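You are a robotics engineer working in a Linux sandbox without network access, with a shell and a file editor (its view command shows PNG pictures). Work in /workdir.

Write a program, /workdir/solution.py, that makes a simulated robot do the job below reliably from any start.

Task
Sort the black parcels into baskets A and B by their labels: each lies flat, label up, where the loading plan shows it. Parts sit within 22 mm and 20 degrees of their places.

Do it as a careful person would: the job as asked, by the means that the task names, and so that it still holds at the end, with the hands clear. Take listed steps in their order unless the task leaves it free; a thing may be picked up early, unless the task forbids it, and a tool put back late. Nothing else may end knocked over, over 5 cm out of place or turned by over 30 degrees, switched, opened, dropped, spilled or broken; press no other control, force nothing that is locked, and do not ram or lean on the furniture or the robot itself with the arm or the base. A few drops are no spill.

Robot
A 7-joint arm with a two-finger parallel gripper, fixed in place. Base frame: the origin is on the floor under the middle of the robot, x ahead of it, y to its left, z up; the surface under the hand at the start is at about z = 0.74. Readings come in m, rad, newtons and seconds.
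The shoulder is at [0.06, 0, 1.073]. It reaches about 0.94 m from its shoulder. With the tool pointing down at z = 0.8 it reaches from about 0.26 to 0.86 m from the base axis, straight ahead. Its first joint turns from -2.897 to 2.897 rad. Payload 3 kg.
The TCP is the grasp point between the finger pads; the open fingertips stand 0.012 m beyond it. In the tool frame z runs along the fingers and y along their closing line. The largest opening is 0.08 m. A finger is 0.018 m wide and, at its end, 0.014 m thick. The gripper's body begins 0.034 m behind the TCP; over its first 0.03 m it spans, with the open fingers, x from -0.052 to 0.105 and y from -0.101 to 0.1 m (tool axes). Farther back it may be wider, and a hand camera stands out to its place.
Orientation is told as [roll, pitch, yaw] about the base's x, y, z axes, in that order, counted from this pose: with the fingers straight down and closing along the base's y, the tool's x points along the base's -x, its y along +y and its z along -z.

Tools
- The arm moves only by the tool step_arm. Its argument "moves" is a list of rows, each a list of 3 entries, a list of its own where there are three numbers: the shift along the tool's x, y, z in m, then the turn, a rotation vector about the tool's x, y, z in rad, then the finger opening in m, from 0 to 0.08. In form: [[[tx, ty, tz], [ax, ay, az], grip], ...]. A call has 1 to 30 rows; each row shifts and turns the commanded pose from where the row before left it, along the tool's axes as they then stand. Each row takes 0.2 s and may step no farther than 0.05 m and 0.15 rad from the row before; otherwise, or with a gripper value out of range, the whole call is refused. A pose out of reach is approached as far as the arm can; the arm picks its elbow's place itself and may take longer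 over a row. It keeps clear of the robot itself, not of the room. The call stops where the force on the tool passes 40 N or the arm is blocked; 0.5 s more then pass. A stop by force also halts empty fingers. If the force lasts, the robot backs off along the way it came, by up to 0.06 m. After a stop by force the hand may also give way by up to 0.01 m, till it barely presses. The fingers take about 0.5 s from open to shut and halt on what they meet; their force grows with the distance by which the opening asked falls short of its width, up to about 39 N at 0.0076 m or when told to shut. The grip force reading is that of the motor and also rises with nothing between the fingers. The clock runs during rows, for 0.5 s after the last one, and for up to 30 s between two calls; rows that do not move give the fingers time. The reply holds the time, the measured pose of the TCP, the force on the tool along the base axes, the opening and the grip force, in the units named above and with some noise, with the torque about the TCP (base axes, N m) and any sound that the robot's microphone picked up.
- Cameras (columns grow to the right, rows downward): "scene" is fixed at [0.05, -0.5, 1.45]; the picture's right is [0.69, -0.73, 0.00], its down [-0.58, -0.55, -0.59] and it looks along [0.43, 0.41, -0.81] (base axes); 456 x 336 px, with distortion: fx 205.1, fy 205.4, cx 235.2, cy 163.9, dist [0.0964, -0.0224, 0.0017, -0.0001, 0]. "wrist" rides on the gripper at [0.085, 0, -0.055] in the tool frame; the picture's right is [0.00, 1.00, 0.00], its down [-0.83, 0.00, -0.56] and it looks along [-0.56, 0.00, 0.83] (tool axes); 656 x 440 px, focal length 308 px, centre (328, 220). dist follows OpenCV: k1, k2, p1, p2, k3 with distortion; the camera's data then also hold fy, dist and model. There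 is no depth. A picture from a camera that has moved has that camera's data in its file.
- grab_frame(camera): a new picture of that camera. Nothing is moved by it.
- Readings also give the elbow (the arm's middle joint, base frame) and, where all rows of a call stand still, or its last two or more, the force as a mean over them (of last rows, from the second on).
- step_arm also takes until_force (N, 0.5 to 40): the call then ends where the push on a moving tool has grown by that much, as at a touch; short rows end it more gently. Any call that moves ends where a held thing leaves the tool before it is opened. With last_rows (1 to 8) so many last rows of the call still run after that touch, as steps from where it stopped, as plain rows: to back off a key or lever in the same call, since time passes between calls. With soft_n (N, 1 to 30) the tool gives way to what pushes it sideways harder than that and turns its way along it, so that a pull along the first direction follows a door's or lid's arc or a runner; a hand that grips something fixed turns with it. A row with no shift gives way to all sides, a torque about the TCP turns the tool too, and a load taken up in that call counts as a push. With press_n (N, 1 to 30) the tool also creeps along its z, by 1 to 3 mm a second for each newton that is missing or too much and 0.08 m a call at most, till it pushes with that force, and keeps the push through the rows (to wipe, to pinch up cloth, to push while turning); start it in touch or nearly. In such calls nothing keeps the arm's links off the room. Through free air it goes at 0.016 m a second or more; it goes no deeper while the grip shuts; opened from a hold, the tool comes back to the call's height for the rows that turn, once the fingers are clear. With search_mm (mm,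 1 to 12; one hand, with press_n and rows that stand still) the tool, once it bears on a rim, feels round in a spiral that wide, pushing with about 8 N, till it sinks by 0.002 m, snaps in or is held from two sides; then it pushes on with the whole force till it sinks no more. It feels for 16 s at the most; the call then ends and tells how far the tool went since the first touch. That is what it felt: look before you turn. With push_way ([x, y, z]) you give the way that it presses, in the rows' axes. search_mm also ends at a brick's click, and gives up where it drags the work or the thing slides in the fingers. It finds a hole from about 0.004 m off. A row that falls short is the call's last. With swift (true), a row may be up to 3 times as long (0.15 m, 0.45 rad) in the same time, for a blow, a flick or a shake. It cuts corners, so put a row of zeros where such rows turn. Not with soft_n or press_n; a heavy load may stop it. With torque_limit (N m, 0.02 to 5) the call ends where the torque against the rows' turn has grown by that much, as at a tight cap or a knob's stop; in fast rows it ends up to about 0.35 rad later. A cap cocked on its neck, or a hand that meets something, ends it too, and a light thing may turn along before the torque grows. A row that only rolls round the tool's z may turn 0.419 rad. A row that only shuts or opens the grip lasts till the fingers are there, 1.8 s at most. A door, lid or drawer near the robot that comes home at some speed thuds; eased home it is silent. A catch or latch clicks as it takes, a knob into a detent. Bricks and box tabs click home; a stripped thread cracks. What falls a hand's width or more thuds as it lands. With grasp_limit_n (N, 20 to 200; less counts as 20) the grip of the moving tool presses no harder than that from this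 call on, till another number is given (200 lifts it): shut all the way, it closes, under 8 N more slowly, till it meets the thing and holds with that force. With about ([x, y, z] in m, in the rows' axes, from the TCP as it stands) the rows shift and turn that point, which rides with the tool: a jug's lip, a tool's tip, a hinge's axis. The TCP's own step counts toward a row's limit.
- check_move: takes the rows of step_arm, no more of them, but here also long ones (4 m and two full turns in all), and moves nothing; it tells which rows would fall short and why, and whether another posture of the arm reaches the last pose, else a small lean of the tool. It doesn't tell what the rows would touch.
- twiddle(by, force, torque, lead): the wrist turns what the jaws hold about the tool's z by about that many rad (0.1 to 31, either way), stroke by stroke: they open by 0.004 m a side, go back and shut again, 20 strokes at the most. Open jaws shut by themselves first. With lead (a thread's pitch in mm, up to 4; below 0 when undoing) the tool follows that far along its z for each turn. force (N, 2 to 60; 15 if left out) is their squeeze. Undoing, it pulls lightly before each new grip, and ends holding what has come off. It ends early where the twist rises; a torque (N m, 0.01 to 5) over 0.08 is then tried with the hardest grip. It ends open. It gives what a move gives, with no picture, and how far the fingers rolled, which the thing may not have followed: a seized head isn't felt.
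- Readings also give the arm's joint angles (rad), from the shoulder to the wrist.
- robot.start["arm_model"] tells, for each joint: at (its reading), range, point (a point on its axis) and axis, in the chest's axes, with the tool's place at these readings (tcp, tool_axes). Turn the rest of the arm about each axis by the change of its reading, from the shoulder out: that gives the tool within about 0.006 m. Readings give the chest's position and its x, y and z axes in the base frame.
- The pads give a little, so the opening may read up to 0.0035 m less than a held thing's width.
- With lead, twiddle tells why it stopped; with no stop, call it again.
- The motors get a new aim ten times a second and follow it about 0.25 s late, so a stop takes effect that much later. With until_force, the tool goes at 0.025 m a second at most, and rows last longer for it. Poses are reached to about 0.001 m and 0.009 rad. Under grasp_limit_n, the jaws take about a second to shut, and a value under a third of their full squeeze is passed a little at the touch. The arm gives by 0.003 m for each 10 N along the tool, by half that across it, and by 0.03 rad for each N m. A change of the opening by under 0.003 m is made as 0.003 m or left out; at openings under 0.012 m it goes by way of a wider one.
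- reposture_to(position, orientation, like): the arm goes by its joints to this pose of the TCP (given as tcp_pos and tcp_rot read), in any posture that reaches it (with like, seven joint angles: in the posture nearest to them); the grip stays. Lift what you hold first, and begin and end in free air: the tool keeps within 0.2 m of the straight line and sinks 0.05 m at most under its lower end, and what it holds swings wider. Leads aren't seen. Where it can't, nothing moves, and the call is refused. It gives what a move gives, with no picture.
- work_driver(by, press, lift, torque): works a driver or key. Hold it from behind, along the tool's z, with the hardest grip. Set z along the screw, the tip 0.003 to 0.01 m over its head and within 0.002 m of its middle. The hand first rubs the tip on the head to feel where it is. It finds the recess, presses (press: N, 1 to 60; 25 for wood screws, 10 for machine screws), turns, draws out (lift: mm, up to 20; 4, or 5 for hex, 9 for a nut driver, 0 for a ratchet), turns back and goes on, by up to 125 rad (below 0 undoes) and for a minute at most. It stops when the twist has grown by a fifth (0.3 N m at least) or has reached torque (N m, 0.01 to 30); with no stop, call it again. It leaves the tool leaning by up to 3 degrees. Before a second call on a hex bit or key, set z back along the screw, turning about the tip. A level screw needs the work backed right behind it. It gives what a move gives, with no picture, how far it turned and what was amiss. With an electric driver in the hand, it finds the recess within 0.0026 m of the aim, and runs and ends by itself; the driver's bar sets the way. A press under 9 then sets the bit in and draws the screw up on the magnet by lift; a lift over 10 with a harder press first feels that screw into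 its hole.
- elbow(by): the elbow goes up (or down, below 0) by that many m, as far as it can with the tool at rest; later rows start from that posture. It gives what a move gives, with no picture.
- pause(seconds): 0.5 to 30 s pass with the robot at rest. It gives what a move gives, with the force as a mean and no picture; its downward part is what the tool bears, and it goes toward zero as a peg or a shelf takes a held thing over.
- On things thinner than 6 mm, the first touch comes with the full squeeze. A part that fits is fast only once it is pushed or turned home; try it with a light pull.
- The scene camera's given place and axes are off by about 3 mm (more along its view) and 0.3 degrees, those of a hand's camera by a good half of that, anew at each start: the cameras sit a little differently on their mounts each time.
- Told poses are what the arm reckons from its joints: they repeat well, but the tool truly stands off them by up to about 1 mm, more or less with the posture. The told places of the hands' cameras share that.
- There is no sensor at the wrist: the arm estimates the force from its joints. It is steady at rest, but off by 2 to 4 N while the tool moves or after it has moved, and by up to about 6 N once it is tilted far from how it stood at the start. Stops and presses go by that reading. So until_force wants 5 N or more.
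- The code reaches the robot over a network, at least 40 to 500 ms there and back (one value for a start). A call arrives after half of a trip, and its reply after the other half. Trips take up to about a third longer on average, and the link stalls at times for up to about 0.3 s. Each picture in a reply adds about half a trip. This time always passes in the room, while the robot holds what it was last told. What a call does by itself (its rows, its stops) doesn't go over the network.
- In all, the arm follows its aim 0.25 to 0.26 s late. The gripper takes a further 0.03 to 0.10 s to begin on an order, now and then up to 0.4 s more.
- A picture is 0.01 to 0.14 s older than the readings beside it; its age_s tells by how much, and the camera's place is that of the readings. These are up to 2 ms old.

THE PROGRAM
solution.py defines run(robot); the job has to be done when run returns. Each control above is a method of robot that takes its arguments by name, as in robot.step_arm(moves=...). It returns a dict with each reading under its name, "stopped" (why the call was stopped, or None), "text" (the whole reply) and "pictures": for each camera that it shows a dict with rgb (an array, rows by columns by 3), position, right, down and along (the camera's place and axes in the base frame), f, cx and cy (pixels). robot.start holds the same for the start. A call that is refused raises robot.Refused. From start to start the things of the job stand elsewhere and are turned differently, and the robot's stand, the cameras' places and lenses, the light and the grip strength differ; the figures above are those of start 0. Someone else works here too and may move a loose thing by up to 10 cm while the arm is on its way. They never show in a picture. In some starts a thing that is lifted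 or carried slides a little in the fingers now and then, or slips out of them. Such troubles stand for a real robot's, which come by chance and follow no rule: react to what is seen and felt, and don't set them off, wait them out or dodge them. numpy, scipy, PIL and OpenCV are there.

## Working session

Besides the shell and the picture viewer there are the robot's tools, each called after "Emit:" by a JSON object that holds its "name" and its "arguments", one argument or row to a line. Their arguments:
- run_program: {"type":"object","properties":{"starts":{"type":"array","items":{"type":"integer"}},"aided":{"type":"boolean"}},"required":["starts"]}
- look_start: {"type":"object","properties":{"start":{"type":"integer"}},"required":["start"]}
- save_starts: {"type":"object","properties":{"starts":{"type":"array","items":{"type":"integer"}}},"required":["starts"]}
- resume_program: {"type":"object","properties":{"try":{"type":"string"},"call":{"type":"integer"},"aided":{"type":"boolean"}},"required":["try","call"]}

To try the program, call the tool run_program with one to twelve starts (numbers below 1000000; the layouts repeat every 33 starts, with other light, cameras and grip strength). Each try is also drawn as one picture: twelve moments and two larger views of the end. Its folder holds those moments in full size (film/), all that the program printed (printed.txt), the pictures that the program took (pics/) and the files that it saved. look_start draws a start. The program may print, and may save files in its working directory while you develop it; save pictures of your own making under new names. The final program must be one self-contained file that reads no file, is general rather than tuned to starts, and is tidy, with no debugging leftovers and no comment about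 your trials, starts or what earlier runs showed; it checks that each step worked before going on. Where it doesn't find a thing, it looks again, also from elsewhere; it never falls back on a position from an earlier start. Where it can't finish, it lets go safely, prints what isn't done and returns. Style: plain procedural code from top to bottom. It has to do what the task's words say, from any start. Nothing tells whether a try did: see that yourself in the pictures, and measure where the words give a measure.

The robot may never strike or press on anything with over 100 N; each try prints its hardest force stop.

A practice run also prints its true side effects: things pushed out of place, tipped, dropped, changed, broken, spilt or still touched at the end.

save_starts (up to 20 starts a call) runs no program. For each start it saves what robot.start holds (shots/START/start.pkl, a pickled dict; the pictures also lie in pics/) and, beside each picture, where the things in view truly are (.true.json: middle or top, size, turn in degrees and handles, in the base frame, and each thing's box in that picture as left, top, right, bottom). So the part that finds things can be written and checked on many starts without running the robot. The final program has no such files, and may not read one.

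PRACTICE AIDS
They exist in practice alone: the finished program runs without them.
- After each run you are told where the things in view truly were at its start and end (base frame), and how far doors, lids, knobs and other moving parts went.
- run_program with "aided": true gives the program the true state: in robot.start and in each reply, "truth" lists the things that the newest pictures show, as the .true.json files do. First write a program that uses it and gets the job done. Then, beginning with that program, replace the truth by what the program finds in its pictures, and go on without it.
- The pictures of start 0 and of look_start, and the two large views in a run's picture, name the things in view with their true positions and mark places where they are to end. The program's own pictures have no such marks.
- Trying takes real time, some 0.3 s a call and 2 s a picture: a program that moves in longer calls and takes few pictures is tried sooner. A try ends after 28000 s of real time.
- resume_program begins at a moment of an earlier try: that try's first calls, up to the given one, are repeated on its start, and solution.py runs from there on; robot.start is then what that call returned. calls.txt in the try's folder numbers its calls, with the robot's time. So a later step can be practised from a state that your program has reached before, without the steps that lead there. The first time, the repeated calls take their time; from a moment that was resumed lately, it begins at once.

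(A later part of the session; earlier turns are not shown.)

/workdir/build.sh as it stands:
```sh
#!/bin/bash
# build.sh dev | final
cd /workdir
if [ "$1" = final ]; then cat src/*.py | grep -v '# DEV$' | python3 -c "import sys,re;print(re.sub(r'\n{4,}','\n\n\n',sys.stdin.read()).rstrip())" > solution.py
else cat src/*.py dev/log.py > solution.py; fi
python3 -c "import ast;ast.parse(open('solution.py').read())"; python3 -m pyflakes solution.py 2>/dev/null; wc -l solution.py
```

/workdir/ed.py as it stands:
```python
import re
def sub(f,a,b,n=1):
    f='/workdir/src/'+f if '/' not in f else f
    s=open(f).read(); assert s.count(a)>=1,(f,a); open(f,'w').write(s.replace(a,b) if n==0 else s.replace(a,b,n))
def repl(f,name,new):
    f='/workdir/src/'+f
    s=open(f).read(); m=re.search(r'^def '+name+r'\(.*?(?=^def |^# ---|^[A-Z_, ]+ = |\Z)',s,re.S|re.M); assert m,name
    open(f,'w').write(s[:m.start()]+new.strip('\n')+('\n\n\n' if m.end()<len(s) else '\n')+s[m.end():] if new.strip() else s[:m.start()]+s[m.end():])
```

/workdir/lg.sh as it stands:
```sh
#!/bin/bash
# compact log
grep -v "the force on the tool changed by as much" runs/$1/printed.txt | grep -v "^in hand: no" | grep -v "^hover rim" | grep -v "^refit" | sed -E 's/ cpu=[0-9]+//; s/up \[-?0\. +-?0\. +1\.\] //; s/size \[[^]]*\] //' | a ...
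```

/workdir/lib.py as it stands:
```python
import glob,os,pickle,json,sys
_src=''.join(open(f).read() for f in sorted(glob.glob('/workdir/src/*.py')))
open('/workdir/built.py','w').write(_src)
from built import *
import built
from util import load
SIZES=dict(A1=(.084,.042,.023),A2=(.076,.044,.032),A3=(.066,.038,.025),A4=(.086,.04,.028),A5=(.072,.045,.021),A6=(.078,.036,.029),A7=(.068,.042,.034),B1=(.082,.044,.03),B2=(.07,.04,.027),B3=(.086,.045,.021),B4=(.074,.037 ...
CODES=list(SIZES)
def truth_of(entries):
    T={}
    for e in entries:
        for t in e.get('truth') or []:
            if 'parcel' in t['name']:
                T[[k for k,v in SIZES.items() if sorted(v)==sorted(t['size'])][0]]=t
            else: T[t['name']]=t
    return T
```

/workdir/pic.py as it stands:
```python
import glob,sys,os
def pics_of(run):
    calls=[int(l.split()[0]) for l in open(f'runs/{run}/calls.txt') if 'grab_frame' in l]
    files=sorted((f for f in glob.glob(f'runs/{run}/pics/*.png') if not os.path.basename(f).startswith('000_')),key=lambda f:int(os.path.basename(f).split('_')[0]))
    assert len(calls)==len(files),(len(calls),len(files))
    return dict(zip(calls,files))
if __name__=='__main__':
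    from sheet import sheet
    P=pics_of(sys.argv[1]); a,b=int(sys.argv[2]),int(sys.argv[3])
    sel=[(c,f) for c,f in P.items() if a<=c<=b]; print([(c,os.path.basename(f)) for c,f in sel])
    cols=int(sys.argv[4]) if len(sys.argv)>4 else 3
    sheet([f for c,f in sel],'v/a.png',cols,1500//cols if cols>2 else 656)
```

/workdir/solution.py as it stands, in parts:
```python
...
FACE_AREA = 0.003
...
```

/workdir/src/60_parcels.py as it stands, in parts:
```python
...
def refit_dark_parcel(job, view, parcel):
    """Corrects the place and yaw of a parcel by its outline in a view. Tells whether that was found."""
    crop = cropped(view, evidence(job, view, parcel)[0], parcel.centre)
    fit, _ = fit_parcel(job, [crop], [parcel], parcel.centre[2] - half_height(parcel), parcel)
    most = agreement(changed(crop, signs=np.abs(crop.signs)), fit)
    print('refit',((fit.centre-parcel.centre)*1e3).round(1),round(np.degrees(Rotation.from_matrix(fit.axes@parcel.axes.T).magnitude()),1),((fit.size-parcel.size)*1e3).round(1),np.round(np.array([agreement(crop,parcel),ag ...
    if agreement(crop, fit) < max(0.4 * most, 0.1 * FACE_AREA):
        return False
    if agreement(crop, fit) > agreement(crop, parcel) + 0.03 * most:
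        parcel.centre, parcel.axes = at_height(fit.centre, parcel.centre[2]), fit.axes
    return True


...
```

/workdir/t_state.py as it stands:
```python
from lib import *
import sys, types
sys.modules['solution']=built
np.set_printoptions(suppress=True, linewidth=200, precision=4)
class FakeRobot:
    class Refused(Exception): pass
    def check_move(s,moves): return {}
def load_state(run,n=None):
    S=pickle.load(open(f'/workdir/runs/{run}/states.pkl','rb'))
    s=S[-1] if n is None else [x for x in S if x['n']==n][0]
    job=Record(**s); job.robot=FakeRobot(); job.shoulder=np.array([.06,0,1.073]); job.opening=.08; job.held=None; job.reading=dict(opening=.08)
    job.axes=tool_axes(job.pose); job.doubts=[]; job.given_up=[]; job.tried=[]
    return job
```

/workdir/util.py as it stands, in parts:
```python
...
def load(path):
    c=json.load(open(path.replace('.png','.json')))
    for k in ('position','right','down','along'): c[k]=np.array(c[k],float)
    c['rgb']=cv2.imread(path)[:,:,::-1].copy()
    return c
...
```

```bash
cd /workdir && python3 - <<'E'
from ed import *
sub('60_parcels.py','max(0.4 * most, 0.1 * FACE_AREA)','max(0.3 * most, 0.08 * FACE_AREA)')
E
cat > lint.py <<'E'
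import ast,sys,builtins,symtable,re
src=open('solution.py').read(); T=symtable.symtable(src,'s','exec'); top={s.get_name() for s in T.get_symbols() if s.is_assigned() or s.is_imported() or s.is_namespace()}
used=set()
def walk(t):
    for s in t.get_symbols():
        n=s.get_name()
        if s.is_referenced() and (s.is_global() or t is T):
            used.add(n)
            if n not in top and not hasattr(builtins,n): print('undefined',n,'in',t.get_name())
        if t is not T and s.is_local() and not s.is_referenced() and n!='_' and not any(n in [x.get_name() for x in c.get_symbols()] for c in t.get_children()): print('unused local',n,'in',t.get_name())
        if t is not T and s.is_local() and n in top: print('shadows',n,'in',t.get_name())
    for c in t.get_children(): walk(c)
walk(T); print('unused',top-used-{'run'})
if len(sys.argv)>1: print('long',[(i+1,len(l)) for i,l in enumerate(src.split('\n')) if len(l)>120])
E
./build.sh final; python3 lint.py x; ./build.sh dev
```

```text
1746 solution.py
unused local step in box_surface
unused local .0 in genexpr
unused local strength in glyph_shape
unused local angle in glyph_shape
unused local shape in likeness
unused local rows in score_codes
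unused local columns in score_codes
unused local letter in score_codes
shadows letter in score_codes
unused local digit in score_codes
shadows digit in score_codes
unused local .0 in genexpr
unused local guess in misses
unused local .0 in genexpr
unused local .0 in genexpr
unused local .0 in genexpr
unused local parcels in forget
unused local .0 in genexpr
unused local .0 in genexpr
unused local varied in fit_parcel
unused local .0 in genexpr
unused local .0 in genexpr
unused local .0 in genexpr
unused local .0 in genexpr
unused local broad in note_clutter
unused local .0 in genexpr
unused local z in route
unused local .0 in genexpr
unused local .0 in genexpr
unused local .0 in genexpr
unused local ahead in read_plan
unused local aim in read_plan
unused local .0 in genexpr
unused local .0 in genexpr
unused local .0 in genexpr
unused local filled in open_places_beside
unused local .0 in genexpr
unused local .0 in genexpr
unused local yaw in onward_grips
unused local .0 in genexpr
unused local .0 in genexpr
unused local .0 in genexpr
unused local .0 in genexpr
unused local .0 in genexpr
unused local .0 in genexpr
unused local .0 in genexpr
unused local .0 in genexpr
unused local .0 in genexpr
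unused local .0 in genexpr
unused local .0 in genexpr
unused local .0 in genexpr
unused local .0 in genexpr
unused local .0 in genexpr
unused local .0 in genexpr
unused local placed in give_up_on_one
unused {'permutations'}
long [(1091, 121), (1229, 121), (1244, 127), (1296, 125), (1390, 122), (1401, 121), (1405, 131), (1534, 122)]
1792 solution.py
```

Emit:
{"name": "run_program", "arguments": {
  "starts": [1,4,7,6]
}}

```text
start 1: the program ran to its end; ended at 4931 s after 3213 calls; force stops 0; side effects: none; picture: runs/015_start1/film.png
truly, at the start (base frame, m): 
truly, at the end (base frame, m): route parcel middle [0.287, 0.554, 0.755], turned -45.0 degrees; route parcel middle [0.355, 0.489, 0.759], turned -44.0 degrees; route parcel middle [0.659, 0.156, 0.753], turned -87.0 degrees; route parcel middle [0.305, 0.438, 0.757], turned -45.0 degrees; route parcel middle [0.566, -0.05, 0.751], turned 120.0 degrees; route parcel middle [0.257, 0.392, 0.758], turned -44.0 degrees; route parcel middle [0.725, -0.023, 0.761], turned -28.0 degrees; route parcel middle [0.46, 0.38, 0.758], turned -45.0 degrees; route parcel middle [0.529, 0.316, 0.757], turned -44.0 degrees; route parcel middle [0.41, 0.332, 0.754], turned -45.0 degrees; route parcel middle [0.487, 0.273, 0.756], turned -44.0 degrees; route parcel middle [0.367, 0.286, 0.759], turned -44.0 degrees; route parcel middle [0.442, 0.227, 0.755], turned -45.0 degrees; double basket middle [0.339, 0.368, 0.785], turned -45.0 degrees; loading plan middle [0.623, 0.56, 0.873], turned -39.0 degrees
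truly, parts that move: brown mailer right inner wall turns from 90 (shut) to 0 (open) degrees: 0 at the start, 0 to 0 on the way, 0 at the end
.7 -8.9 -3.2] 0.8 [ 7.3 -2.3 -9.3] [-14.22  -1.  ]
Trying again: a parcel is not where it was.
   merits -0.02 -0.07 blob [552.  -8. 760.] [0. 1. 0.] [67. 40. 32.] 1.6
== #2957 t=4535 cpu=566 n=11 check
   merits 0.54 0.53 blob [549. -45. 760.] [0. 1. 0.] [86. 39. 27.] 2.0
   merits 0.14 0.18 blob [557.  65. 755.] [0. 1. 0.] [87. 29. 24.] 2.0
   merits 0.21 0.26 blob [581.  72. 753.] [ 0. -0. -1.] [86. 37. 26.] 2.0
   merits -0.02 -0.05 blob [ 594. -173.  753.] [ 0.  0. -1.] [86. 40. 27.] 1.5
   merits 0.33 0.39 blob [557.  65. 760.] [0. 1. 0.] [83. 39. 23.] 2.0
== #3000 t=4604 cpu=578 n=12 drag None [557.  65. 760.] yaw -90 up [0. 1. 0.] size [83. 39. 23.] | [(557, 65, 791, 60, 0), (470, 89, 791, 60, 0)]
refit [10.9 -5.5 -0.1] 0.1 [ 2.1 -0.2 -3.4] [-13.22  -1.  ]
Trying again: a parcel is not where it was.
== #3014 t=4626 cpu=580 n=11 check
   merits 0.54 0.52 blob [548. -43. 760.] [0. 1. 0.] [86. 39. 27.] 2.0
   merits -0.03 -0.05 blob [ 560. -174.  760.] [0. 1. 0.] [86. 39. 27.] 1.5
   merits 0.35 0.41 blob [558.  70. 760.] [0. 1. 0.] [85. 39. 24.] 2.0
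== #3057 t=4692 cpu=591 n=12 drag None [558.  70. 760.] yaw -88 up [0. 1. 0.] size [85. 39. 24.] | [(558, 70, 791, 45, 0), (471, 94, 791, 45, 0)]
refit [14.3  0.7 -0.3] 2.1 [ 0.1 -0.6 -6.2] [-10.48  -1.  ]
Trying again: a parcel is not where it was.
== #3071 t=4714 cpu=593 n=11 check
   merits 0.48 0.49 blob [549. -40. 760.] [0. 1. 0.] [84. 40. 27.] 2.0
   merits 0.33 0.38 blob [558.  61. 760.] [0. 1. 0.] [84. 39. 24.] 2.0
== #3114 t=4778 cpu=603 n=12 drag None [558.  61. 760.] yaw -89 up [0. 1. 0.] size [84. 39. 24.] | [(558, 61, 791, 75, 0), (471, 84, 791, 75, 0)]
refit [2.1 4.3 0.2] 9.9 [1.3 0.4 3.4] [0. 0.]
Trying again: a parcel is not where it was.
== #3128 t=4800 cpu=605 n=11 check
   merits 0.54 0.51 blob [548. -44. 760.] [0. 1. 0.] [86. 40. 27.] 2.0
   merits -0.02 -0.07 blob [ 568. -170.  756.] [ 0.  0. -1.] [67. 40. 33.] 1.5
   merits 0.35 0.45 blob [562.  63. 766.] [-0.06  0.88 -0.47] [81. 40. 24.] 2.0
== #3171 t=4864 cpu=616 n=12 drag None [562.  63. 766.] yaw -89 up [-0.06  0.88 -0.47] size [81. 40. 24.] | [(562, 63, 801, 75, 0), (475, 86, 801, 75, 0)]
refit [12.6 -5.2 -2. ] 1.1 [ 4.8 -0.6 -8. ] [-114.26   -1.  ]
Trying again: a parcel is not where it was.
== #3185 t=4886 cpu=618 n=11 check
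END # 3213 t 4930.8 cpu 623
A1 1,-1,0 | A2 -0,-1,1 | A3 546,44,-41 | A5 624,-104,165 | A6 -1,-10,1 | B1 1,-2,0 | B2 -0,1,1 | B3 -1,-7,-0 | B4 0,6,1 | B5 1,-5,1 | B6 1,5,0 | 
Not in place: A3, A4, A5, A7.

start 4: the program ran to its end; ended at 1481 s after 800 calls; force stops 0; side effects: none; picture: runs/015_start4/film.png
truly, at the start (base frame, m): 
truly, at the end (base frame, m): route parcel middle [0.254, 0.59, 0.755], turned -45.0 degrees; route parcel middle [0.319, 0.525, 0.759], turned -44.0 degrees; route parcel middle [0.211, 0.549, 0.756], turned -45.0 degrees; route parcel middle [0.269, 0.475, 0.757], turned -45.0 degrees; route parcel middle [0.164, 0.503, 0.754], turned -45.0 degrees; route parcel middle [0.225, 0.429, 0.758], turned -44.0 degrees; route parcel middle [0.114, 0.454, 0.76], turned -45.0 degrees; route parcel middle [0.428, 0.415, 0.758], turned -45.0 degrees; route parcel middle [0.493, 0.354, 0.757], turned -44.0 degrees; route parcel middle [0.378, 0.371, 0.754], turned -45.0 degrees; route parcel middle [0.451, 0.309, 0.756], turned -45.0 degrees; route parcel middle [0.332, 0.324, 0.759], turned -44.0 degrees; route parcel middle [0.406, 0.264, 0.755], turned -45.0 degrees; double basket middle [0.304, 0.403, 0.785], turned -45.0 degrees; loading plan middle [0.504, 0.715, 0.873], turned -45.0 degrees
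truly, parts that move: brown mailer right inner wall turns from 90 (shut) to 0 (open) degrees: 0 at the start, 0 to 0 on the way, 0 at the end; brown mailer right back ear turns from 90 (shut) to 0 (open) degrees: 0 at the start, 0 to 0 on the way, 0 at the end
 stopped in row 17: the force on the tool changed by as much as was asked; the commanded pose now lies on the row's line, as far along as the tool got [0.2693, 0.4741, 0.7591] [-0.8, 0.0, -1.4]
== #662 t=1226 cpu=61 n=13 carry B4 [-512.  -56.  753.] yaw -59 up [0. 0. 1.] size [73. 37. 26.] | [(-512, -56, 756, 121, 0), (-450, -100, 756, 121, 0)]
   #673 stopped: stopped in row 9: the force on the tool changed by as much as was asked; the commanded pose now lies on the row's line, as far along as the tool got [-0.0846, 0.6495, 0.7564] [-1.3, -0.1, -0.1]
== #681 t=1260 cpu=62 n=13 stow B4 [-449. -101.  753.] yaw -59 up [0. 0. 1.] size [73. 37. 26.] | [(-449, -101, 756, -59, 0), (170, 27, 759, 0, 0)]
in hand: no label
hover rim [-1.1 -1.9  0.1] 0.64
   #697 stopped: stopped in row 17: the force on the tool changed by as much as was asked; the commanded pose now lies on the row's line, as far along as the tool got [0.4436, 0.3017, 0.7595] [0.2, 0.9, -2.6]
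== #705 t=1310 cpu=64 n=13 push B4 [171.  27. 756.] yaw 0 up [0. 0. 1.] size [73. 37. 26.] | [(169, -14, 759, 0, 0), (170, 5, 759, 0, 0)]
== #717 t=1330 cpu=66 n=13 drag B6 [329. -84. 753.] yaw -76 up [0. 0. 1.] size [81. 42. 25.] | [(329, -84, 777, 150, 0), (349, -84, 777, 150, 0)]
   #724 stopped: stopped in row 8: the force on the tool changed by as much as was asked; the commanded pose now lies on the row's line, as far along as the tool got [0.4785, 0.1104, 0.776] [0.3, 0.4, -1.6]
== #731 t=1356 cpu=68 n=13 carry B6 [349. -84. 752.] yaw -76 up [0. 0. 1.] size [81. 42. 25.] | [(354, -104, 756, 104, 0), (389, -89, 756, 134, 0)]
   #742 stopped: stopped in row 9: the force on the tool changed by as much as was asked; the commanded pose now lies on the row's line, as far along as the tool got [0.518, 0.0655, 0.7552] [-0.5, 1.5, -1.4]
== #750 t=1387 cpu=69 n=13 stow B6 [375. -75. 752.] yaw -45 up [0. 0. 1.] size [81. 42. 25.] | [(375, -75, 756, -45, 0), (170, -28, 759, 0, 0)]
in hand: no label
hover rim [-0.3 -1.4  0.1] 0.59
   #765 stopped: stopped in row 17: the force on the tool changed by as much as was asked; the commanded pose now lies on the row's line, as far along as the tool got [0.4061, 0.2639, 0.7594] [0.4, 0.9, -3.3]
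== #772 t=1429 cpu=71 n=13 check
== #796 t=1472 cpu=78 n=13 check
END # 800 t 1481.0 cpu 78
A1 0,-0,1 | A2 1,-1,1 | A3 0,4,0 | A4 0,-8,1 | A5 0,3,0 | A6 1,-7,1 | A7 -0,-2,-0 | B1 2,-1,0 | B2 -1,2,1 | B3 -1,-3,-0 | B4 1,5,0 | B5 -1,-5,1 | B6 -0,6,-0 | 
All parcels are in their places.

start 7: the program ran to its end; ended at 1811 s after 1068 calls; force stops 0; side effects: none; picture: runs/015_start7/film.png
truly, at the start (base frame, m): 
truly, at the end (base frame, m): route parcel middle [0.325, 0.588, 0.755], turned -45.0 degrees; route parcel middle [0.39, 0.524, 0.759], turned -44.0 degrees; route parcel middle [0.276, 0.542, 0.756], turned -45.0 degrees; route parcel middle [0.351, 0.478, 0.757], turned -45.0 degrees; route parcel middle [0.231, 0.493, 0.754], turned -45.0 degrees; route parcel middle [0.3, 0.44, 0.758], turned -45.0 degrees; route parcel middle [0.187, 0.453, 0.76], turned -45.0 degrees; route parcel middle [0.498, 0.416, 0.758], turned -44.0 degrees; route parcel middle [0.568, 0.352, 0.757], turned -44.0 degrees; route parcel middle [0.457, 0.374, 0.754], turned -45.0 degrees; route parcel middle [0.525, 0.309, 0.756], turned -44.0 degrees; route parcel middle [0.411, 0.327, 0.759], turned -45.0 degrees; route parcel middle [0.479, 0.263, 0.755], turned -44.0 degrees; double basket middle [0.377, 0.401, 0.785], turned -45.0 degrees; loading plan middle [0.592, 0.622, 0.873], turned -45.0 degrees
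truly, parts that move: brown mailer right inner wall turns from 90 (shut) to 0 (open) degrees: 0 at the start, 0 to 0 on the way, 0 at the end
ow 9: the held thing left the tool; the commanded pose is now the measured one).
== #928 t=1579 cpu=107 n=13 push B4 [170.  36. 756.] yaw 0 up [0. 0. 1.] size [74. 37. 27.] | [(170, -5, 759, 0, 0), (170, 5, 759, 0, 0)]
== #940 t=1600 cpu=108 n=13 carry B6 [316. -78. 752.] yaw -41 up [0. 0. 1.] size [80. 43. 25.] | [(324, -84, 759, -41, 18), (382, -82, 759, -41, 18)]
   #951 stopped: stopped in row 9: the force on the tool changed by as much as was asked; the commanded pose now lies on the row's line, as far along as the tool got [0.5931, 0.0742, 0.7589] [-0.8, -1.2, 1.7]
== #959 t=1628 cpu=109 n=13 stow B6 [376. -75. 752.] yaw -41 up [0. 0. 1.] size [80. 43. 25.] | [(376, -75, 756, -41, 0), (170, -27, 759, 0, 0)]
in hand [ 1.2 -0.  -0.5] 0.8
hover rim [ 1.5 -0.1 -0.1] 0.97
   #973 stopped: stopped in row 17: the force on the tool changed by as much as was asked; the commanded pose now lies on the row's line, as far along as the tool got [0.4798, 0.2626, 0.7592] [-0.3, -0.8, 2.0]
== #981 t=1662 cpu=112 n=13 drag A6 [-314.  292.  755.] yaw -161 up [0. 0. 1.] size [77. 35. 30.] | [(-352, 263, 785, -60, 32), (-390, 118, 785, -60, 32)]
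   #989 stopped: stopped in row 8: the force on the tool changed by as much as was asked; the commanded pose now lies on the row's line, as far along as the tool got [0.3127, 0.8358, 0.785] [0.7, -2.5, 1.3]
== #996 t=1691 cpu=113 n=13 stow A6 [-352.  147.  755.] yaw -161 up [0. 0. 1.] size [77. 35. 30.] | [(-352, 147, 756, -161, 0), (-75, -27, 759, 0, 0)]
   #1006 stopped: stopped in row 4: the held thing left the tool; the commanded pose is now the measured one [0.2313, 0.7546, 0.8712] [-0.1, -1.0, 0.6]
Trying again: a move ended early (stopped in row 4: the held thing left the tool; the commanded pose is now the measured one).
== #1018 t=1723 cpu=115 n=13 stow A6 [-352.  152.  755.] yaw -178 up [0. 0. 1.] size [77. 35. 31.] | [(-362, 152, 756, -178, 0), (-72, -27, 759, 0, 0)]
in hand [ 1.3 -0.4 -0.6] -0.3
hover rim [ 1.7 -1.7 -0.3] 0.52
   #1033 stopped: stopped in row 17: the force on the tool changed by as much as was asked; the commanded pose now lies on the row's line, as far along as the tool got [0.308, 0.4331, 0.7596] [1.5, -1.9, 0.6]
== #1040 t=1765 cpu=118 n=13 check
== #1064 t=1803 cpu=125 n=13 check
END # 1068 t 1810.8 cpu 125
A1 1,-0,0 | A2 -2,-0,1 | A3 -1,-3,0 | A4 3,4,-0 | A5 1,-5,-0 | A6 -7,7,0 | A7 -2,-0,-0 | B1 0,-1,1 | B2 0,2,1 | B3 1,5,-0 | B4 0,6,1 | B5 1,4,-0 | B6 -0,5,0 | 
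All parcels are in their places.

start 6: the program ran to its end; ended at 1269 s after 715 calls; force stops 0; side effects: none; picture: runs/015_start6/film.png
truly, at the start (base frame, m): route parcel middle [0.768, 0.3, 0.752], turned 151.0 degrees; route parcel middle [0.021, 0.631, 0.756], turned -12.0 degrees; route parcel middle [0.525, 0.21, 0.753], turned 40.0 degrees; route parcel middle [0.052, 0.815, 0.754], turned 7.0 degrees; route parcel middle [0.621, 0.092, 0.751], turned -176.0 degrees; route parcel middle [0.226, 0.771, 0.755], turned -64.0 degrees; route parcel middle [0.595, 0.326, 0.757], turned 34.0 degrees; route parcel middle [-0.183, 0.67, 0.755], turned 102.0 degrees; route parcel middle [-0.071, 0.605, 0.754], turned -38.0 degrees; route parcel middle [0.635, 0.237, 0.75], turned 132.0 degrees; route parcel middle [-0.083, 0.749, 0.753], turned 12.0 degrees; route parcel middle [0.106, 0.725, 0.755], turned -66.0 degrees; route parcel middle [0.462, 0.123, 0.752], turned 44.0 degrees
truly, at the end (base frame, m): route parcel middle [0.214, 0.628, 0.755], turned -45.0 degrees; route parcel middle [0.284, 0.56, 0.759], turned -44.0 degrees; route parcel middle [0.167, 0.58, 0.756], turned -45.0 degrees; route parcel middle [0.235, 0.509, 0.757], turned -45.0 degrees; route parcel middle [0.121, 0.533, 0.754], turned -45.0 degrees; route parcel middle [0.187, 0.463, 0.758], turned -44.0 degrees; route parcel middle [0.08, 0.49, 0.76], turned -44.0 degrees; route parcel middle [0.389, 0.453, 0.758], turned -44.0 degrees; route parcel middle [0.455, 0.388, 0.757], turned -44.0 degrees; route parcel middle [0.346, 0.415, 0.754], turned -45.0 degrees; route parcel middle [0.406, 0.339, 0.756], turned -45.0 degrees; route parcel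 middle [0.301, 0.366, 0.759], turned -45.0 degrees; route parcel middle [0.361, 0.292, 0.755], turned -45.0 degrees; double basket middle [0.269, 0.438, 0.785], turned -45.0 degrees; loading plan middle [0.546, 0.633, 0.873], turned -36.0 degrees
truly, parts that move: brown mailer right inner wall turns from 90 (shut) to 0 (open) degrees: 0 at the start, 0 to 0 on the way, 0 at the end
e commanded pose now lies on the row's line, as far along as the tool got [-0.0646, 0.6554, 0.7594] [0.4, 0.6, 1.1]
== #578 t=1020 cpu=48 n=13 stow B4 [-400.  -99.  754.] yaw -125 up [0. 0. 1.] size [74. 37. 27.] | [(-400, -99, 756, -125, 0), (169, 27, 759, 0, 0)]
in hand [-1.1 -0.1 -0.5] -0.1
hover rim [ 0.8  0.3 -0.1] 1.0
   #593 stopped: stopped in row 17: the force on the tool changed by as much as was asked; the commanded pose now lies on the row's line, as far along as the tool got [0.4065, 0.3386, 0.7595] [0.2, 0.5, 0.1]
== #601 t=1061 cpu=52 n=13 drag A6 [-265.  205.  755.] yaw -19 up [0. 0. 1.] size [78. 36. 29.] | [(-298, 172, 781, -45, 0), (-418, -36, 781, -45, 0)]
   #609 stopped: stopped in row 7: the force on the tool changed by as much as was asked; the commanded pose now lies on the row's line, as far along as the tool got [0.1777, 0.7718, 0.7814] [1.3, -0.7, 1.1]
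== #617 t=1097 cpu=54 n=13 stow A6 [-385.   -2.  755.] yaw -19 up [0. 0. 1.] size [78. 36. 29.] | [(-385, -2, 756, -19, 0), (-75, -27, 759, 0, 0)]
in hand: no label
hover rim [-0.1 -0.3  0.2] 0.96
   #632 stopped: stopped in row 17: the force on the tool changed by as much as was asked; the commanded pose now lies on the row's line, as far along as the tool got [0.1952, 0.4736, 0.7598] [-1.7, -0.4, 1.1]
== #640 t=1141 cpu=56 n=13 push A6 [-75. -27. 758.] yaw 0 up [0. 0. 1.] size [78. 36. 30.] | [(-75, 14, 759, 0, 0), (-75, -5, 759, 0, 0)]
== #652 t=1162 cpu=58 n=13 drag A4 [-419.  113.  753.] yaw 52 up [0. 0. 1.] size [86. 40. 27.] | [(-420, 109, 781, 75, -17), (-407, 61, 781, 75, -17)]
   #659 stopped: stopped in row 7: the force on the tool changed by as much as was asked; the commanded pose now lies on the row's line, as far along as the tool got [0.0474, 0.8135, 0.7819] [1.0, -2.0, 2.1]
== #666 t=1186 cpu=59 n=13 stow A4 [-405.   64.  754.] yaw 53 up [0. 0. 1.] size [86. 40. 27.] | [(-405, 64, 756, 53, 0), (-75, 27, 759, 0, 0)]
in hand [ 2.  -0.6 -0.9] 0.8
hover rim [ 2.7 -1.9 -0. ] 1.0
   #680 stopped: stopped in row 17: the force on the tool changed by as much as was asked; the commanded pose now lies on the row's line, as far along as the tool got [0.2338, 0.5105, 0.7597] [-0.6, -0.7, 0.9]
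== #687 t=1222 cpu=62 n=13 check
== #711 t=1262 cpu=69 n=13 check
END # 715 t 1269.3 cpu 69
A1 -3,-1,0 | A2 0,-0,1 | A3 -2,-4,1 | A4 1,-6,0 | A5 -2,-6,-0 | A6 1,-8,1 | A7 1,-1,1 | B1 0,-2,1 | B2 -2,-0,1 | B3 -3,5,0 | B4 -2,-6,0 | B5 -0,2,0 | B6 -0,-7,0 | 
All parcels are in their places.
```

```bash
cd /workdir && ./lg.sh 015_start1 175 | grep -v "^in hand" | head -120
```

```text
basket [  0.3391   0.3667 -44.9043] [ 1.5 -0.1 -0.   0.6 -0.5 -1.2] 1.0 tags 2.03
   merits 0.65 0.64 blob [320.  45. 753.] [ 0.  0. -1.] [65. 34. 27.] 4.0
   merits 0.45 0.4 blob [-448.   40.  754.] [ 0.  0. -1.] [73. 36. 27.] 2.7
   merits -0.09 0.02 blob [-177.  367.  841.] [-0.47  0.33  0.82] [65. 37. 20.] 1.6
== #44 t=58 n=13 stow A7 [350. 133. 755.] yaw 23 | [(350, 133, 756, -157, 0), (-169, -27, 759, -180, 0)]
   #54 stopped: stopped in row 6: the held thing left the tool; the commanded pose is now the measured one [0.6439, 0.2331, 0.87] [0.8, -1.0, 0.8]
Trying again: a move ended early (stopped in row 6: the held thing left the tool; the commanded pose is now the measured one).
   merits 0.68 0.63 blob [320.  48. 753.] [ 0.  0. -1.] [64. 36. 27.] 3.0
   merits 0.52 0.5 blob [314. 132. 759.] [0. 1. 0.] [65. 37. 28.] 3.0
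   merits 0.18 0.27 blob [542. 366. 774.] [0.52 0.42 0.74] [71. 36. 23.] 2.0
== #66 t=94 n=14 stow B1 [-466. -115.  754.] yaw -88 | [(-466, -115, 756, 92, 0), (75, 26, 759, -180, 0)]
== #88 t=132 n=14 push B1 [ 75.  27. 758.] yaw -1 | [(75, -2
== #103 t=158 n=14 stow B5 [-350.  100.  754.] yaw -133 | [(-350, 100, 756, 47, 0), (75, -27, 759, -180, 0)]
== #125 t=196 n=14 push B5 [ 76. -28. 758.] yaw 0 | [(76, 15
== #137 t=215 n=14 stow A1 [481. 165. 752.] yaw -139 | [(481, 165, 756, 41, 0), (-170, 26, 759, -180, 0)]
== #159 t=252 n=14 push A1 [-169.   25.  755.] yaw 1 | [(-16
== #174 t=277 n=14 stow B3 [440.  10. 751.] yaw -29 | [(440, 10, 756, 151, 0), (75, 27, 759, -180, 0)]
   #184 stopped: stopped in row 4: the held thing left the tool; the commanded pose is now the measured one [0.6562, 0.0649, 0.869] [0.7, -0.8, 0.1]
Trying again: a move ended early (stopped in row 4: the held thing left the tool; the commanded pose is now the measured one).
   merits 0.57 0.56 blob [315. 132. 759.] [0. 1. 0.] [65. 37. 29.] 3.0
   merits 0.74 0.71 blob [321.  48. 754.] [ 0.  0. -1.] [64. 36. 27.] 2.0
== #223 t=345 n=13 stow B3 [437. -10. 751.] yaw -43 | [(437, -10, 756, 137, 0), (75, 26, 759, -180, 0)]
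== #245 t=380 n=13 carry None [315. 132. 759.] yaw 69 up [0. 1. 0.] | [(320, 148, 759, -111, -30), (450, 25, 789, -141, 60)]
== #264 t=411 n=13 carry None [448.  22. 772.] yaw -138 up [ 1.  0. -0.] | [(451, 19, 789, 129, -45), (465, 19, 759, -21, 45)]
   #274 stopped: stopped in row 4: the held thing left the tool; the commanded pose is now the measured one [0.6724, 0.0611, 0.8411] [2.3, -0.3, -2.0]
Trying again: a move ended early (stopped in row 4: the held thing left the tool; the commanded pose is now the measured one).
   merits 0.65 0.55 blob [320.  44. 753.] [ 0.  0. -1.] [65. 35. 26.] 3.0
   merits 0.65 0.58 blob [320.  44. 753.] [ 0.  0. -1.] [64. 37. 27.] 3.0
   merits 0.73 0.65 blob [321.  47. 752.] [ 0.  0. -1.] [64. 36. 25.] 2.0
   merits 0.62 0.55 blob [319.  46. 754.] [ 0.  0. -1.] [63. 36. 27.] 3.0
   merits 0.19 0.47 blob [-409.   30.  777.] [ 0.56  0.44 -0.71] [65. 37. 29.] 3.0
   merits 0.42 0.4 blob [-447.   35.  754.] [ 0.  0. -1.] [65. 36. 27.] 2.7
   merits 0.56 0.7 blob [-570.    9.  807.] [-0.2   0.89 -0.4 ] [75. 43. 27.] 2.0
== #355 t=547 n=13 carry A2 [-321.  -12.  755.] yaw -2 | [(-321, -12, 759, 178, 18), (-450, -100, 759, 148, 18)]
== #374 t=576 n=13 stow A2 [-450. -100.  755.] yaw -31 | [(-450, -100, 756, -31, 0), (-75, 27, 759, 0, 0)]
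== #398 t=620 n=13 push A2 [-75.  26. 758.] yaw 0 | [(-76, -
== #413 t=646 n=13 carry A6 [-317.  185.  755.] yaw 174 | [(-317, 185, 756, -6, 0), (-450, -100, 756, -36, 0)]
replan
== #418 t=652 n=13 carry A6 [-316.  185.  755.] yaw 173 | [(-306, 184, 756, -7, 0), (-442, -106, 756, -37, 0)]
== #438 t=688 n=13 stow A6 [-451. -100.  755.] yaw 143 | [(-451, -100, 756, 143, 0), (-75, -26, 759, 0, 0)]
== #461 t=726 n=13 push A6 [-76. -26. 758.] yaw 0 | [(-76, 1
== #473 t=746 n=13 carry B2 [-302. -130.  754.] yaw -32 | [(-307, -139, 759, -122, 18), (-380, -108, 759, -122, 18)]
== #493 t=778 n=13 stow B2 [-374. -100.  754.] yaw -32 | [(-374, -100, 756, -32, 0), (170, 27, 759, 0, 0)]
== #516 t=820 n=13 push B2 [170.  27. 757.] yaw 0 | [(169, -
== #531 t=844 n=13 carry None [-447.   36.  754.] yaw 72 up [ 0.  0. -1.] | [(-447, 36, 756, 162, 0), (-400, 0, 756, 162, 0)]
Trying again: the fingers did not close on the parcel.
   merits 0.62 0.58 blob [-450.   38.  753.] [ 0.  0. -1.] [73. 36. 27.] 3.0
   merits 0.42 0.37 blob [-450.   33.  753.] [ 0.  0. -1.] [65. 37. 27.] 2.8
   merits 0.82 0.8 blob [-446.   42.  754.] [ 0.  0. -1.] [65. 37. 27.] 2.0
   merits 0.75 0.69 blob [-452.   38.  754.] [ 0.  0. -1.] [65. 37. 27.] 2.0
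   merits 1.19 1.17 blob [-445.   36.  754.] [ 0.  0. -1.] [72. 36. 27.] 3.0
   merits 0.43 0.4 blob [316.  46. 756.] [0. 1. 0.] [65. 32. 27.] 2.0
   merits 0.65 0.62 blob [320.  43. 753.] [ 0.  0. -1.] [64. 36. 27.] 3.0
   merits 0.73 0.73 blob [321.  48. 754.] [ 0.  0. -1.] [63. 35. 27.] 2.0
   merits 0.26 0.25 blob [552. -11. 759.] [0. 1. 0.] [65. 37. 27.] 2.0
== #649 t=1021 n=13 carry None [552. -11. 759.] yaw -163 up [0. 1. 0.] | [(536, -16, 759, -163, 45), (450, 50, 789, 77, -45)]
Trying again: a parcel is not where it was.
   merits 0.04 0.1 blob [ 567. -185.  758.] [0. 1. 0.] [65. 36. 21.] 1.9
   merits 0.26 0.25 blob [552. -10. 759.] [0. 1. 0.] [65. 37. 27.] 2.0
== #673 t=1056 n=13 carry None [552. -10. 759.] yaw -159 up [0. 1. 0.] | [(537, -16, 759, -159, 45), (450, 50, 789, 81, -45)]
Trying again: a parcel is not where it was.
   merits 0.02 0.1 blob [ 569. -175.  764.] [ 0.15 -0.93 -0.33] [64. 37. 23.] 1.9
   merits 0.26 0.25 blob [552. -10. 759.] [0. 1. 0.] [65. 37. 27.] 2.0
== #697 t=1091 n=13 carry None [552. -10. 759.] yaw -162 up [0. 1. 0.] | [(536, -15, 759, 18, -30), (450, 25, 789, 138, 60)]
Trying again: a parcel is not where it was.
   merits 0.26 0.25 blob [551. -11. 758.] [0. 1. 0.] [65. 37. 27.] 2.0
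== #721 t=1126 n=13 carry None [551. -11. 758.] yaw -165 up [0. 1. 0.] | [(535, -15, 759, 15, -30), (450, 25, 789, 135, 60)]
Trying again: a parcel is not where it was.
   merits 0.26 0.23 blob [551. -10. 759.] [0. 1. 0.] [65. 37. 27.] 2.0
== #745 t=1159 n=13 carry None [551. -10. 759.] yaw -160 up [0. 1. 0.] | [(551, -10, 761, 20, 0), (450, 25, 761, 20, 0)]
Trying again: a parcel is not where it was.
   merits 0.65 0.63 blob [320.  44. 752.] [ 0.  0. -1.] [65. 36. 25.] 3.0
   merits 0.74 0.66 blob [321.  47. 753.] [ 0.  0. -1.] [64. 36. 26.] 2.0
   merits 0.55 0.48 blob [319.  47. 753.] [ 0.  0. -1.] [65. 37. 26.] 3.0
   merits 1.06 1.02 blob [-445.   35.  754.] [ 0.  0. -1.] [73. 36. 27.] 2.0
   merits 0.43 0.39 blob [-450.   33.  753.] [ 0.  0. -1.] [65. 37. 27.] 2.8
   merits 0.82 0.78 blob [-446.   42.  754.] [ 0.  0. -1.] [64. 37. 27.] 2.0
   merits 0.7 0.66 blob [-455.   32.  758.] [0. 1. 0.] [66. 36. 33.] 2.0
== #856 t=1321 n=12 carry None [-455.   32.  758.] yaw 74 up [0. 1. 0.] | [(-455, 32, 760, -106, 0), (-400, 0, 760, -106, 0)]
   merits 0.71 0.65 blob [-401.   -4.  754.] [ 0.  0. -1.] [73. 36. 27.] 3.0
   merits 0.56 0.53 blob [-400.   -5.  754.] [ 0.  0. -1.] [73. 37. 27.] 3.0
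   merits 0.76 0.7 blob [-404.   -5.  754.] [ 0.  0. -1.] [73. 36. 28.] 2.0
   merits 1.08 1.05 blob [-397.   -5.  754.] [ 0.  0. -1.] [73. 36. 27.] 3.0
   merits 0.42 0.43 blob [318.  45. 753.] [ 0.  0. -1.] [72. 36. 27.] 2.0
   merits 0.66 0.65 blob [320.  44. 753.] [ 0.  0. -1.] [64. 36. 27.] 3.0
   merits 0.73 0.71 blob [321.  48. 753.] [ 0.  0. -1.] [64. 34. 27.] 2.0
   merits 0.26 0.25 blob [552. -10. 759.] [0. 1. 0.] [65. 37. 27.] 2.0
== #980 t=1505 n=13 carry None [-397.   -4.  754.] yaw 73 up [ 0.  0. -1.] | [(-391, 16, 759, 73, 45), (-398, 5, 797, -107, -45)]
== #1000 t=1544 n=13 carry None [-399.   -1.  776.] yaw 13 up [ 1.  0. -0.] | [(-401, -6, 797, -107, 60), (-394, 19, 759, -107, -30)]
== #1019 t=1575 n=13 stow B4 [-399.   -0.  754.] yaw 73 | [(-399, 0, 756, 73, 0), (170, 27, 759, 0, 0)]
== #1042 t=1612 n=13 push B4 [172.  26. 756.] yaw 0 | [(169,
== #1054 t=1631 n=13 carry None [552. -11. 759.] yaw -163 up [0. 1. 0.] | [(552, -11, 761, 17, 0), (450, 25, 761, 17, 0)]
Trying again: a parcel is not where it was.
   merits 0.25 0.23 blob [552. -12. 759.] [0. 1. 0.] [65. 37. 27.] 2.0
== #1078 t=1664 n=13 carry None [552. -12. 759.] yaw -164 up [0. 1. 0.] | [(552, -12, 761, -164, 0), (450, 25, 761, -164, 0)]
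Trying again: a parcel is not where it was.
   merits 0.03 0.07 blob [ 566. -186.  758.] [0. 1. 0.] [65. 36. 22.] 1.9
   merits 0.65 0.59 blob [321.  43. 753.] [ 0.  0. -1.] [64. 36. 26.] 3.0
   merits 0.73 0.64 blob [322.  47. 753.] [ 0.  0. -1.] [65. 36. 26.] 2.0
   merits 0.62 0.54 blob [319.  46. 753.] [ 0.  0. -1.] [64. 37. 26.] 3.0
   #1190 short: row 2 (row 2: the arm is stretched; short by 0.02 m and 0.244 rad; another posture of the arm reaches the last
   #1191 short: row 2 (row 2: the arm is stretched; short by 0.028 m and 0.349 rad; another posture of the arm reaches the las
== #1192 t=1830 n=12 carry A4 [-465.  167.  753.] yaw 13 | [(-455, 169, 759, 13, 18), (-368, 32, 759, 43, 18)]
   merits 0.33 0.69 blob [-544.   21.  835.] [-0.5   0.87 -0.02] [67. 40. 32.] 2.0
   merits 0.23 0.22 blob [-576.    5.  758.] [0. 1. 0.] [65. 37. 19.] 1.6
== #1221 t=1873 n=14 stow A4 [-375.   24.  753.] yaw 43 | [(-375, 24, 756, 43, 0), (-75, 27, 759, 0, 0)]
== #1243 t=1910 n=14 carry None [-544.   20.  835.] yaw -103 up [-0.5   0.87 -0.02] | [(-544, 20, 854, 76, 0), (-425, -25, 793, 76, 0)]
Trying again: a parcel is not where it was.
   merits 0.46 0.45 blob [318.  47. 754.] [ 0.  0. -1.] [65. 36. 27.] 2.0
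   merits 0.65 0.65 blob [320.  43. 753.] [ 0.  0. -1.] [63. 36. 27.] 3.0
   merits 0.73 0.66 blob [321.  47. 752.] [ 0.  0. -1.] [64. 35. 25.] 2.0
   merits 0.26 0.23 blob [551. -10. 758.] [0. 1. 0.] [64. 37. 27.] 2.0
== #1354 t=2066 n=12 push B4 [171.  36. 757.] yaw 1 | [(169,
   merits 0.73 0.7 blob [319.  46. 753.] [ 0.  0. -1.] [64. 36. 26.] 4.0
== #1378 t=2103 n=12 carry None [552. -11. 758.] yaw -161 up [0. 1. 0.] | [(552, -11, 761, -161, 0), (450, 25, 761, -161, 0)]
Trying again: a parcel is not where it was.
   merits 0.04 0.08 blob [ 567. -185.  758.] [0. 1. 0.] [65. 37. 22.] 1.9
== #1393 t=2126 n=11 carry None [319.  46. 753.] yaw 79 up [ 0.  0. -1.] | [(319, 46, 756, 169, 0), (375, 75, 756, 169, 0)]
   merits 0.62 0.57 blob [374.  75. 753.] [ 0.  0. -1.] [64. 37. 27.] 3.0
   merits 0.48 0.45 blob [547. -45. 760.] [0. 1. 0.] [86. 39. 27.] 2.0
```

View /workdir/runs/015_start1/film.png

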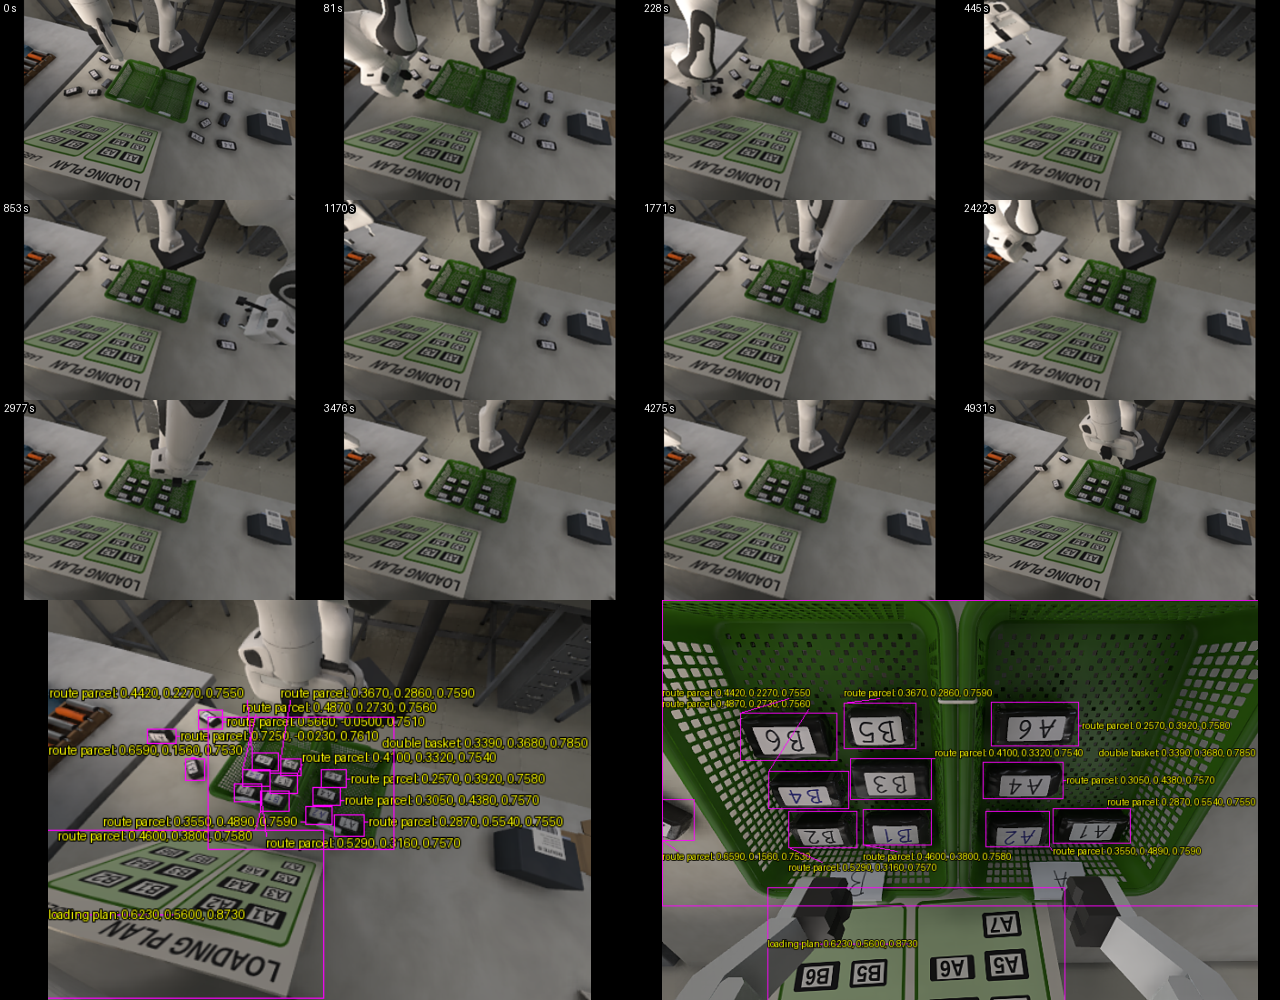

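```bash
cd /workdir && ./lg.sh 015_start1 150 | grep -v "^in hand" | grep -v merits | sed -n '78,125p'; python3 - <<'E'
import sys; sys.path.insert(0,'.')
from t_state import *
S=pickle.load(open('runs/015_start1/states.pkl','rb'))
prev=None
for s in S:
    c=sorted(p.code for p in s['parcels'] if p.code); 
    if prev is not None and set(prev)^set(c): print(s['n'],'lost',set(prev)-set(c),'new',set(c)-set(prev))
    prev=c
E
python3 pic.py 015_start1 650 675 3
```

```text
== #1744 t=2679 n=12 carry None [560.  57. 772.] yaw -84 up [-0.19  0.85 -0.49] | [(560, 57, 786, 90, 0), (350, -50, 784, 150, 0)]
Trying again: a parcel is not where it was.
== #1758 t=2699 n=11 check
== #1801 t=2766 n=12 carry None [560.  66. 758.] yaw -88 up [0. 1. 0.] | [(560, 39, 759, -88, 45), (351, -51, 810, 152, -45)]
Trying again: a parcel is not where it was.
== #1815 t=2786 n=11 check
== #1858 t=2851 n=12 carry None [559.  71. 760.] yaw -89 up [0. 1. 0.] | [(559, 45, 760, -89, 45), (450, 0, 808, -149, -45)]
Trying again: a parcel is not where it was.
== #1873 t=2875 n=11 check
== #1916 t=2941 n=12 carry None [559.  66. 760.] yaw -90 up [0. 1. 0.] | [(559, 40, 760, 90, -30), (350, -50, 808, -30, 60)]
Trying again: a parcel is not where it was.
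== #1930 t=2961 n=11 check
== #1973 t=3026 n=12 carry None [558.  68. 760.] yaw -88 up [0. 1. 0.] | [(558, 68, 763, 92, 0), (350, -50, 763, -178, 0)]
Trying again: a parcel is not where it was.
== #1987 t=3048 n=11 check
== #2030 t=3113 n=12 carry None [562.  66. 769.] yaw -83 up [-0.18  0.82 -0.55] | [(562, 66, 782, 90, 0), (350, -50, 783, 150, 0)]
Trying again: a parcel is not where it was.
== #2044 t=3135 n=11 check
== #2087 t=3201 n=12 carry None [563.  60. 767.] yaw 93 up [ 0.11 -0.84 -0.52] | [(563, 50, 778, 89, 0), (359, -55, 778, 149, 0)]
Trying again: a parcel is not where it was.
== #2101 t=3223 n=11 check
== #2144 t=3290 n=12 carry None [557.  61. 776.] yaw -73 up [-0.46  0.74 -0.5 ] | [(557, 61, 798, 90, 0), (350, -50, 800, 150, 0)]
Trying again: a parcel is not where it was.
== #2158 t=3312 n=11 check
== #2201 t=3379 n=12 carry None [559.  66. 759.] yaw -88 up [0. 1. 0.] | [(560, 38, 759, -88, 45), (350, -50, 812, 152, -45)]
Trying again: a parcel is not where it was.
== #2215 t=3399 n=11 check
== #2258 t=3465 n=12 carry None [563.  67. 768.] yaw -97 up [ 0.18 -0.85  0.49] | [(563, 77, 782, 89, 0), (341, -45, 784, 149, 0)]
Trying again: a parcel is not where it was.
== #2272 t=3485 n=11 check
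== #2315 t=3549 n=12 carry None [566.  63. 763.] yaw -90 up [-0.04  0.86 -0.52] | [(566, 63, 771, 89, 0), (350, -50, 773, 149, 0)]
Trying again: a parcel is not where it was.
== #2329 t=3571 n=11 check
== #2372 t=3638 n=12 carry None [559.  65. 759.] yaw -90 up [0. 1. 0.] | [(559, 75, 762, 90, 0), (340, -50, 762, 180, 0)]
Trying again: a parcel is not where it was.
== #2386 t=3660 n=11 check
== #2429 t=3726 n=12 carry None [558.  66. 760.] yaw -90 up [0. 1. 0.] | [(558, 46, 763, 90, 0), (370, -50, 763, -180, 0)]
Trying again: a parcel is not where it was.
== #2443 t=3748 n=11 check
== #2486 t=3815 n=12 carry None [558.  50. 759.] yaw -89 up [0. 1. 0.] | [(559, 24, 759, -89, 45), (350, -50, 809, 121, -45)]
Trying again: a parcel is not where it was.
== #2500 t=3834 n=11 check
== #2543 t=3901 n=12 carry None [557.  60. 777.] yaw -74 up [-0.45  0.75 -0.49] | [(558, 40, 799, 90, 0), (360, -67, 801, 120, 0)]
Trying again: a parcel is not where it was.
== #2557 t=3921 n=11 check
== #2600 t=3986 n=12 carry None [555.  56. 780.] yaw 109 up [ 0.47 -0.73 -0.5 ] | [(555, 36, 802, 91, 0), (360, -67, 801, 121, 0)]
Trying again: a parcel is not where it was.
== #2614 t=4008 n=11 check
66 lost {'A7'} new set()
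1019 lost set() new {'B4'}
1354 lost {'A4'} new set()
1495 lost set() new {'A3'}
[(652, '706_wrist.png'), (657, '711_wrist.png'), (660, '714_wrist.png'), (663, '717_wrist.png'), (666, '720_wrist.png'), (669, '724_wrist.png'), (672, '727_wrist.png')]
```

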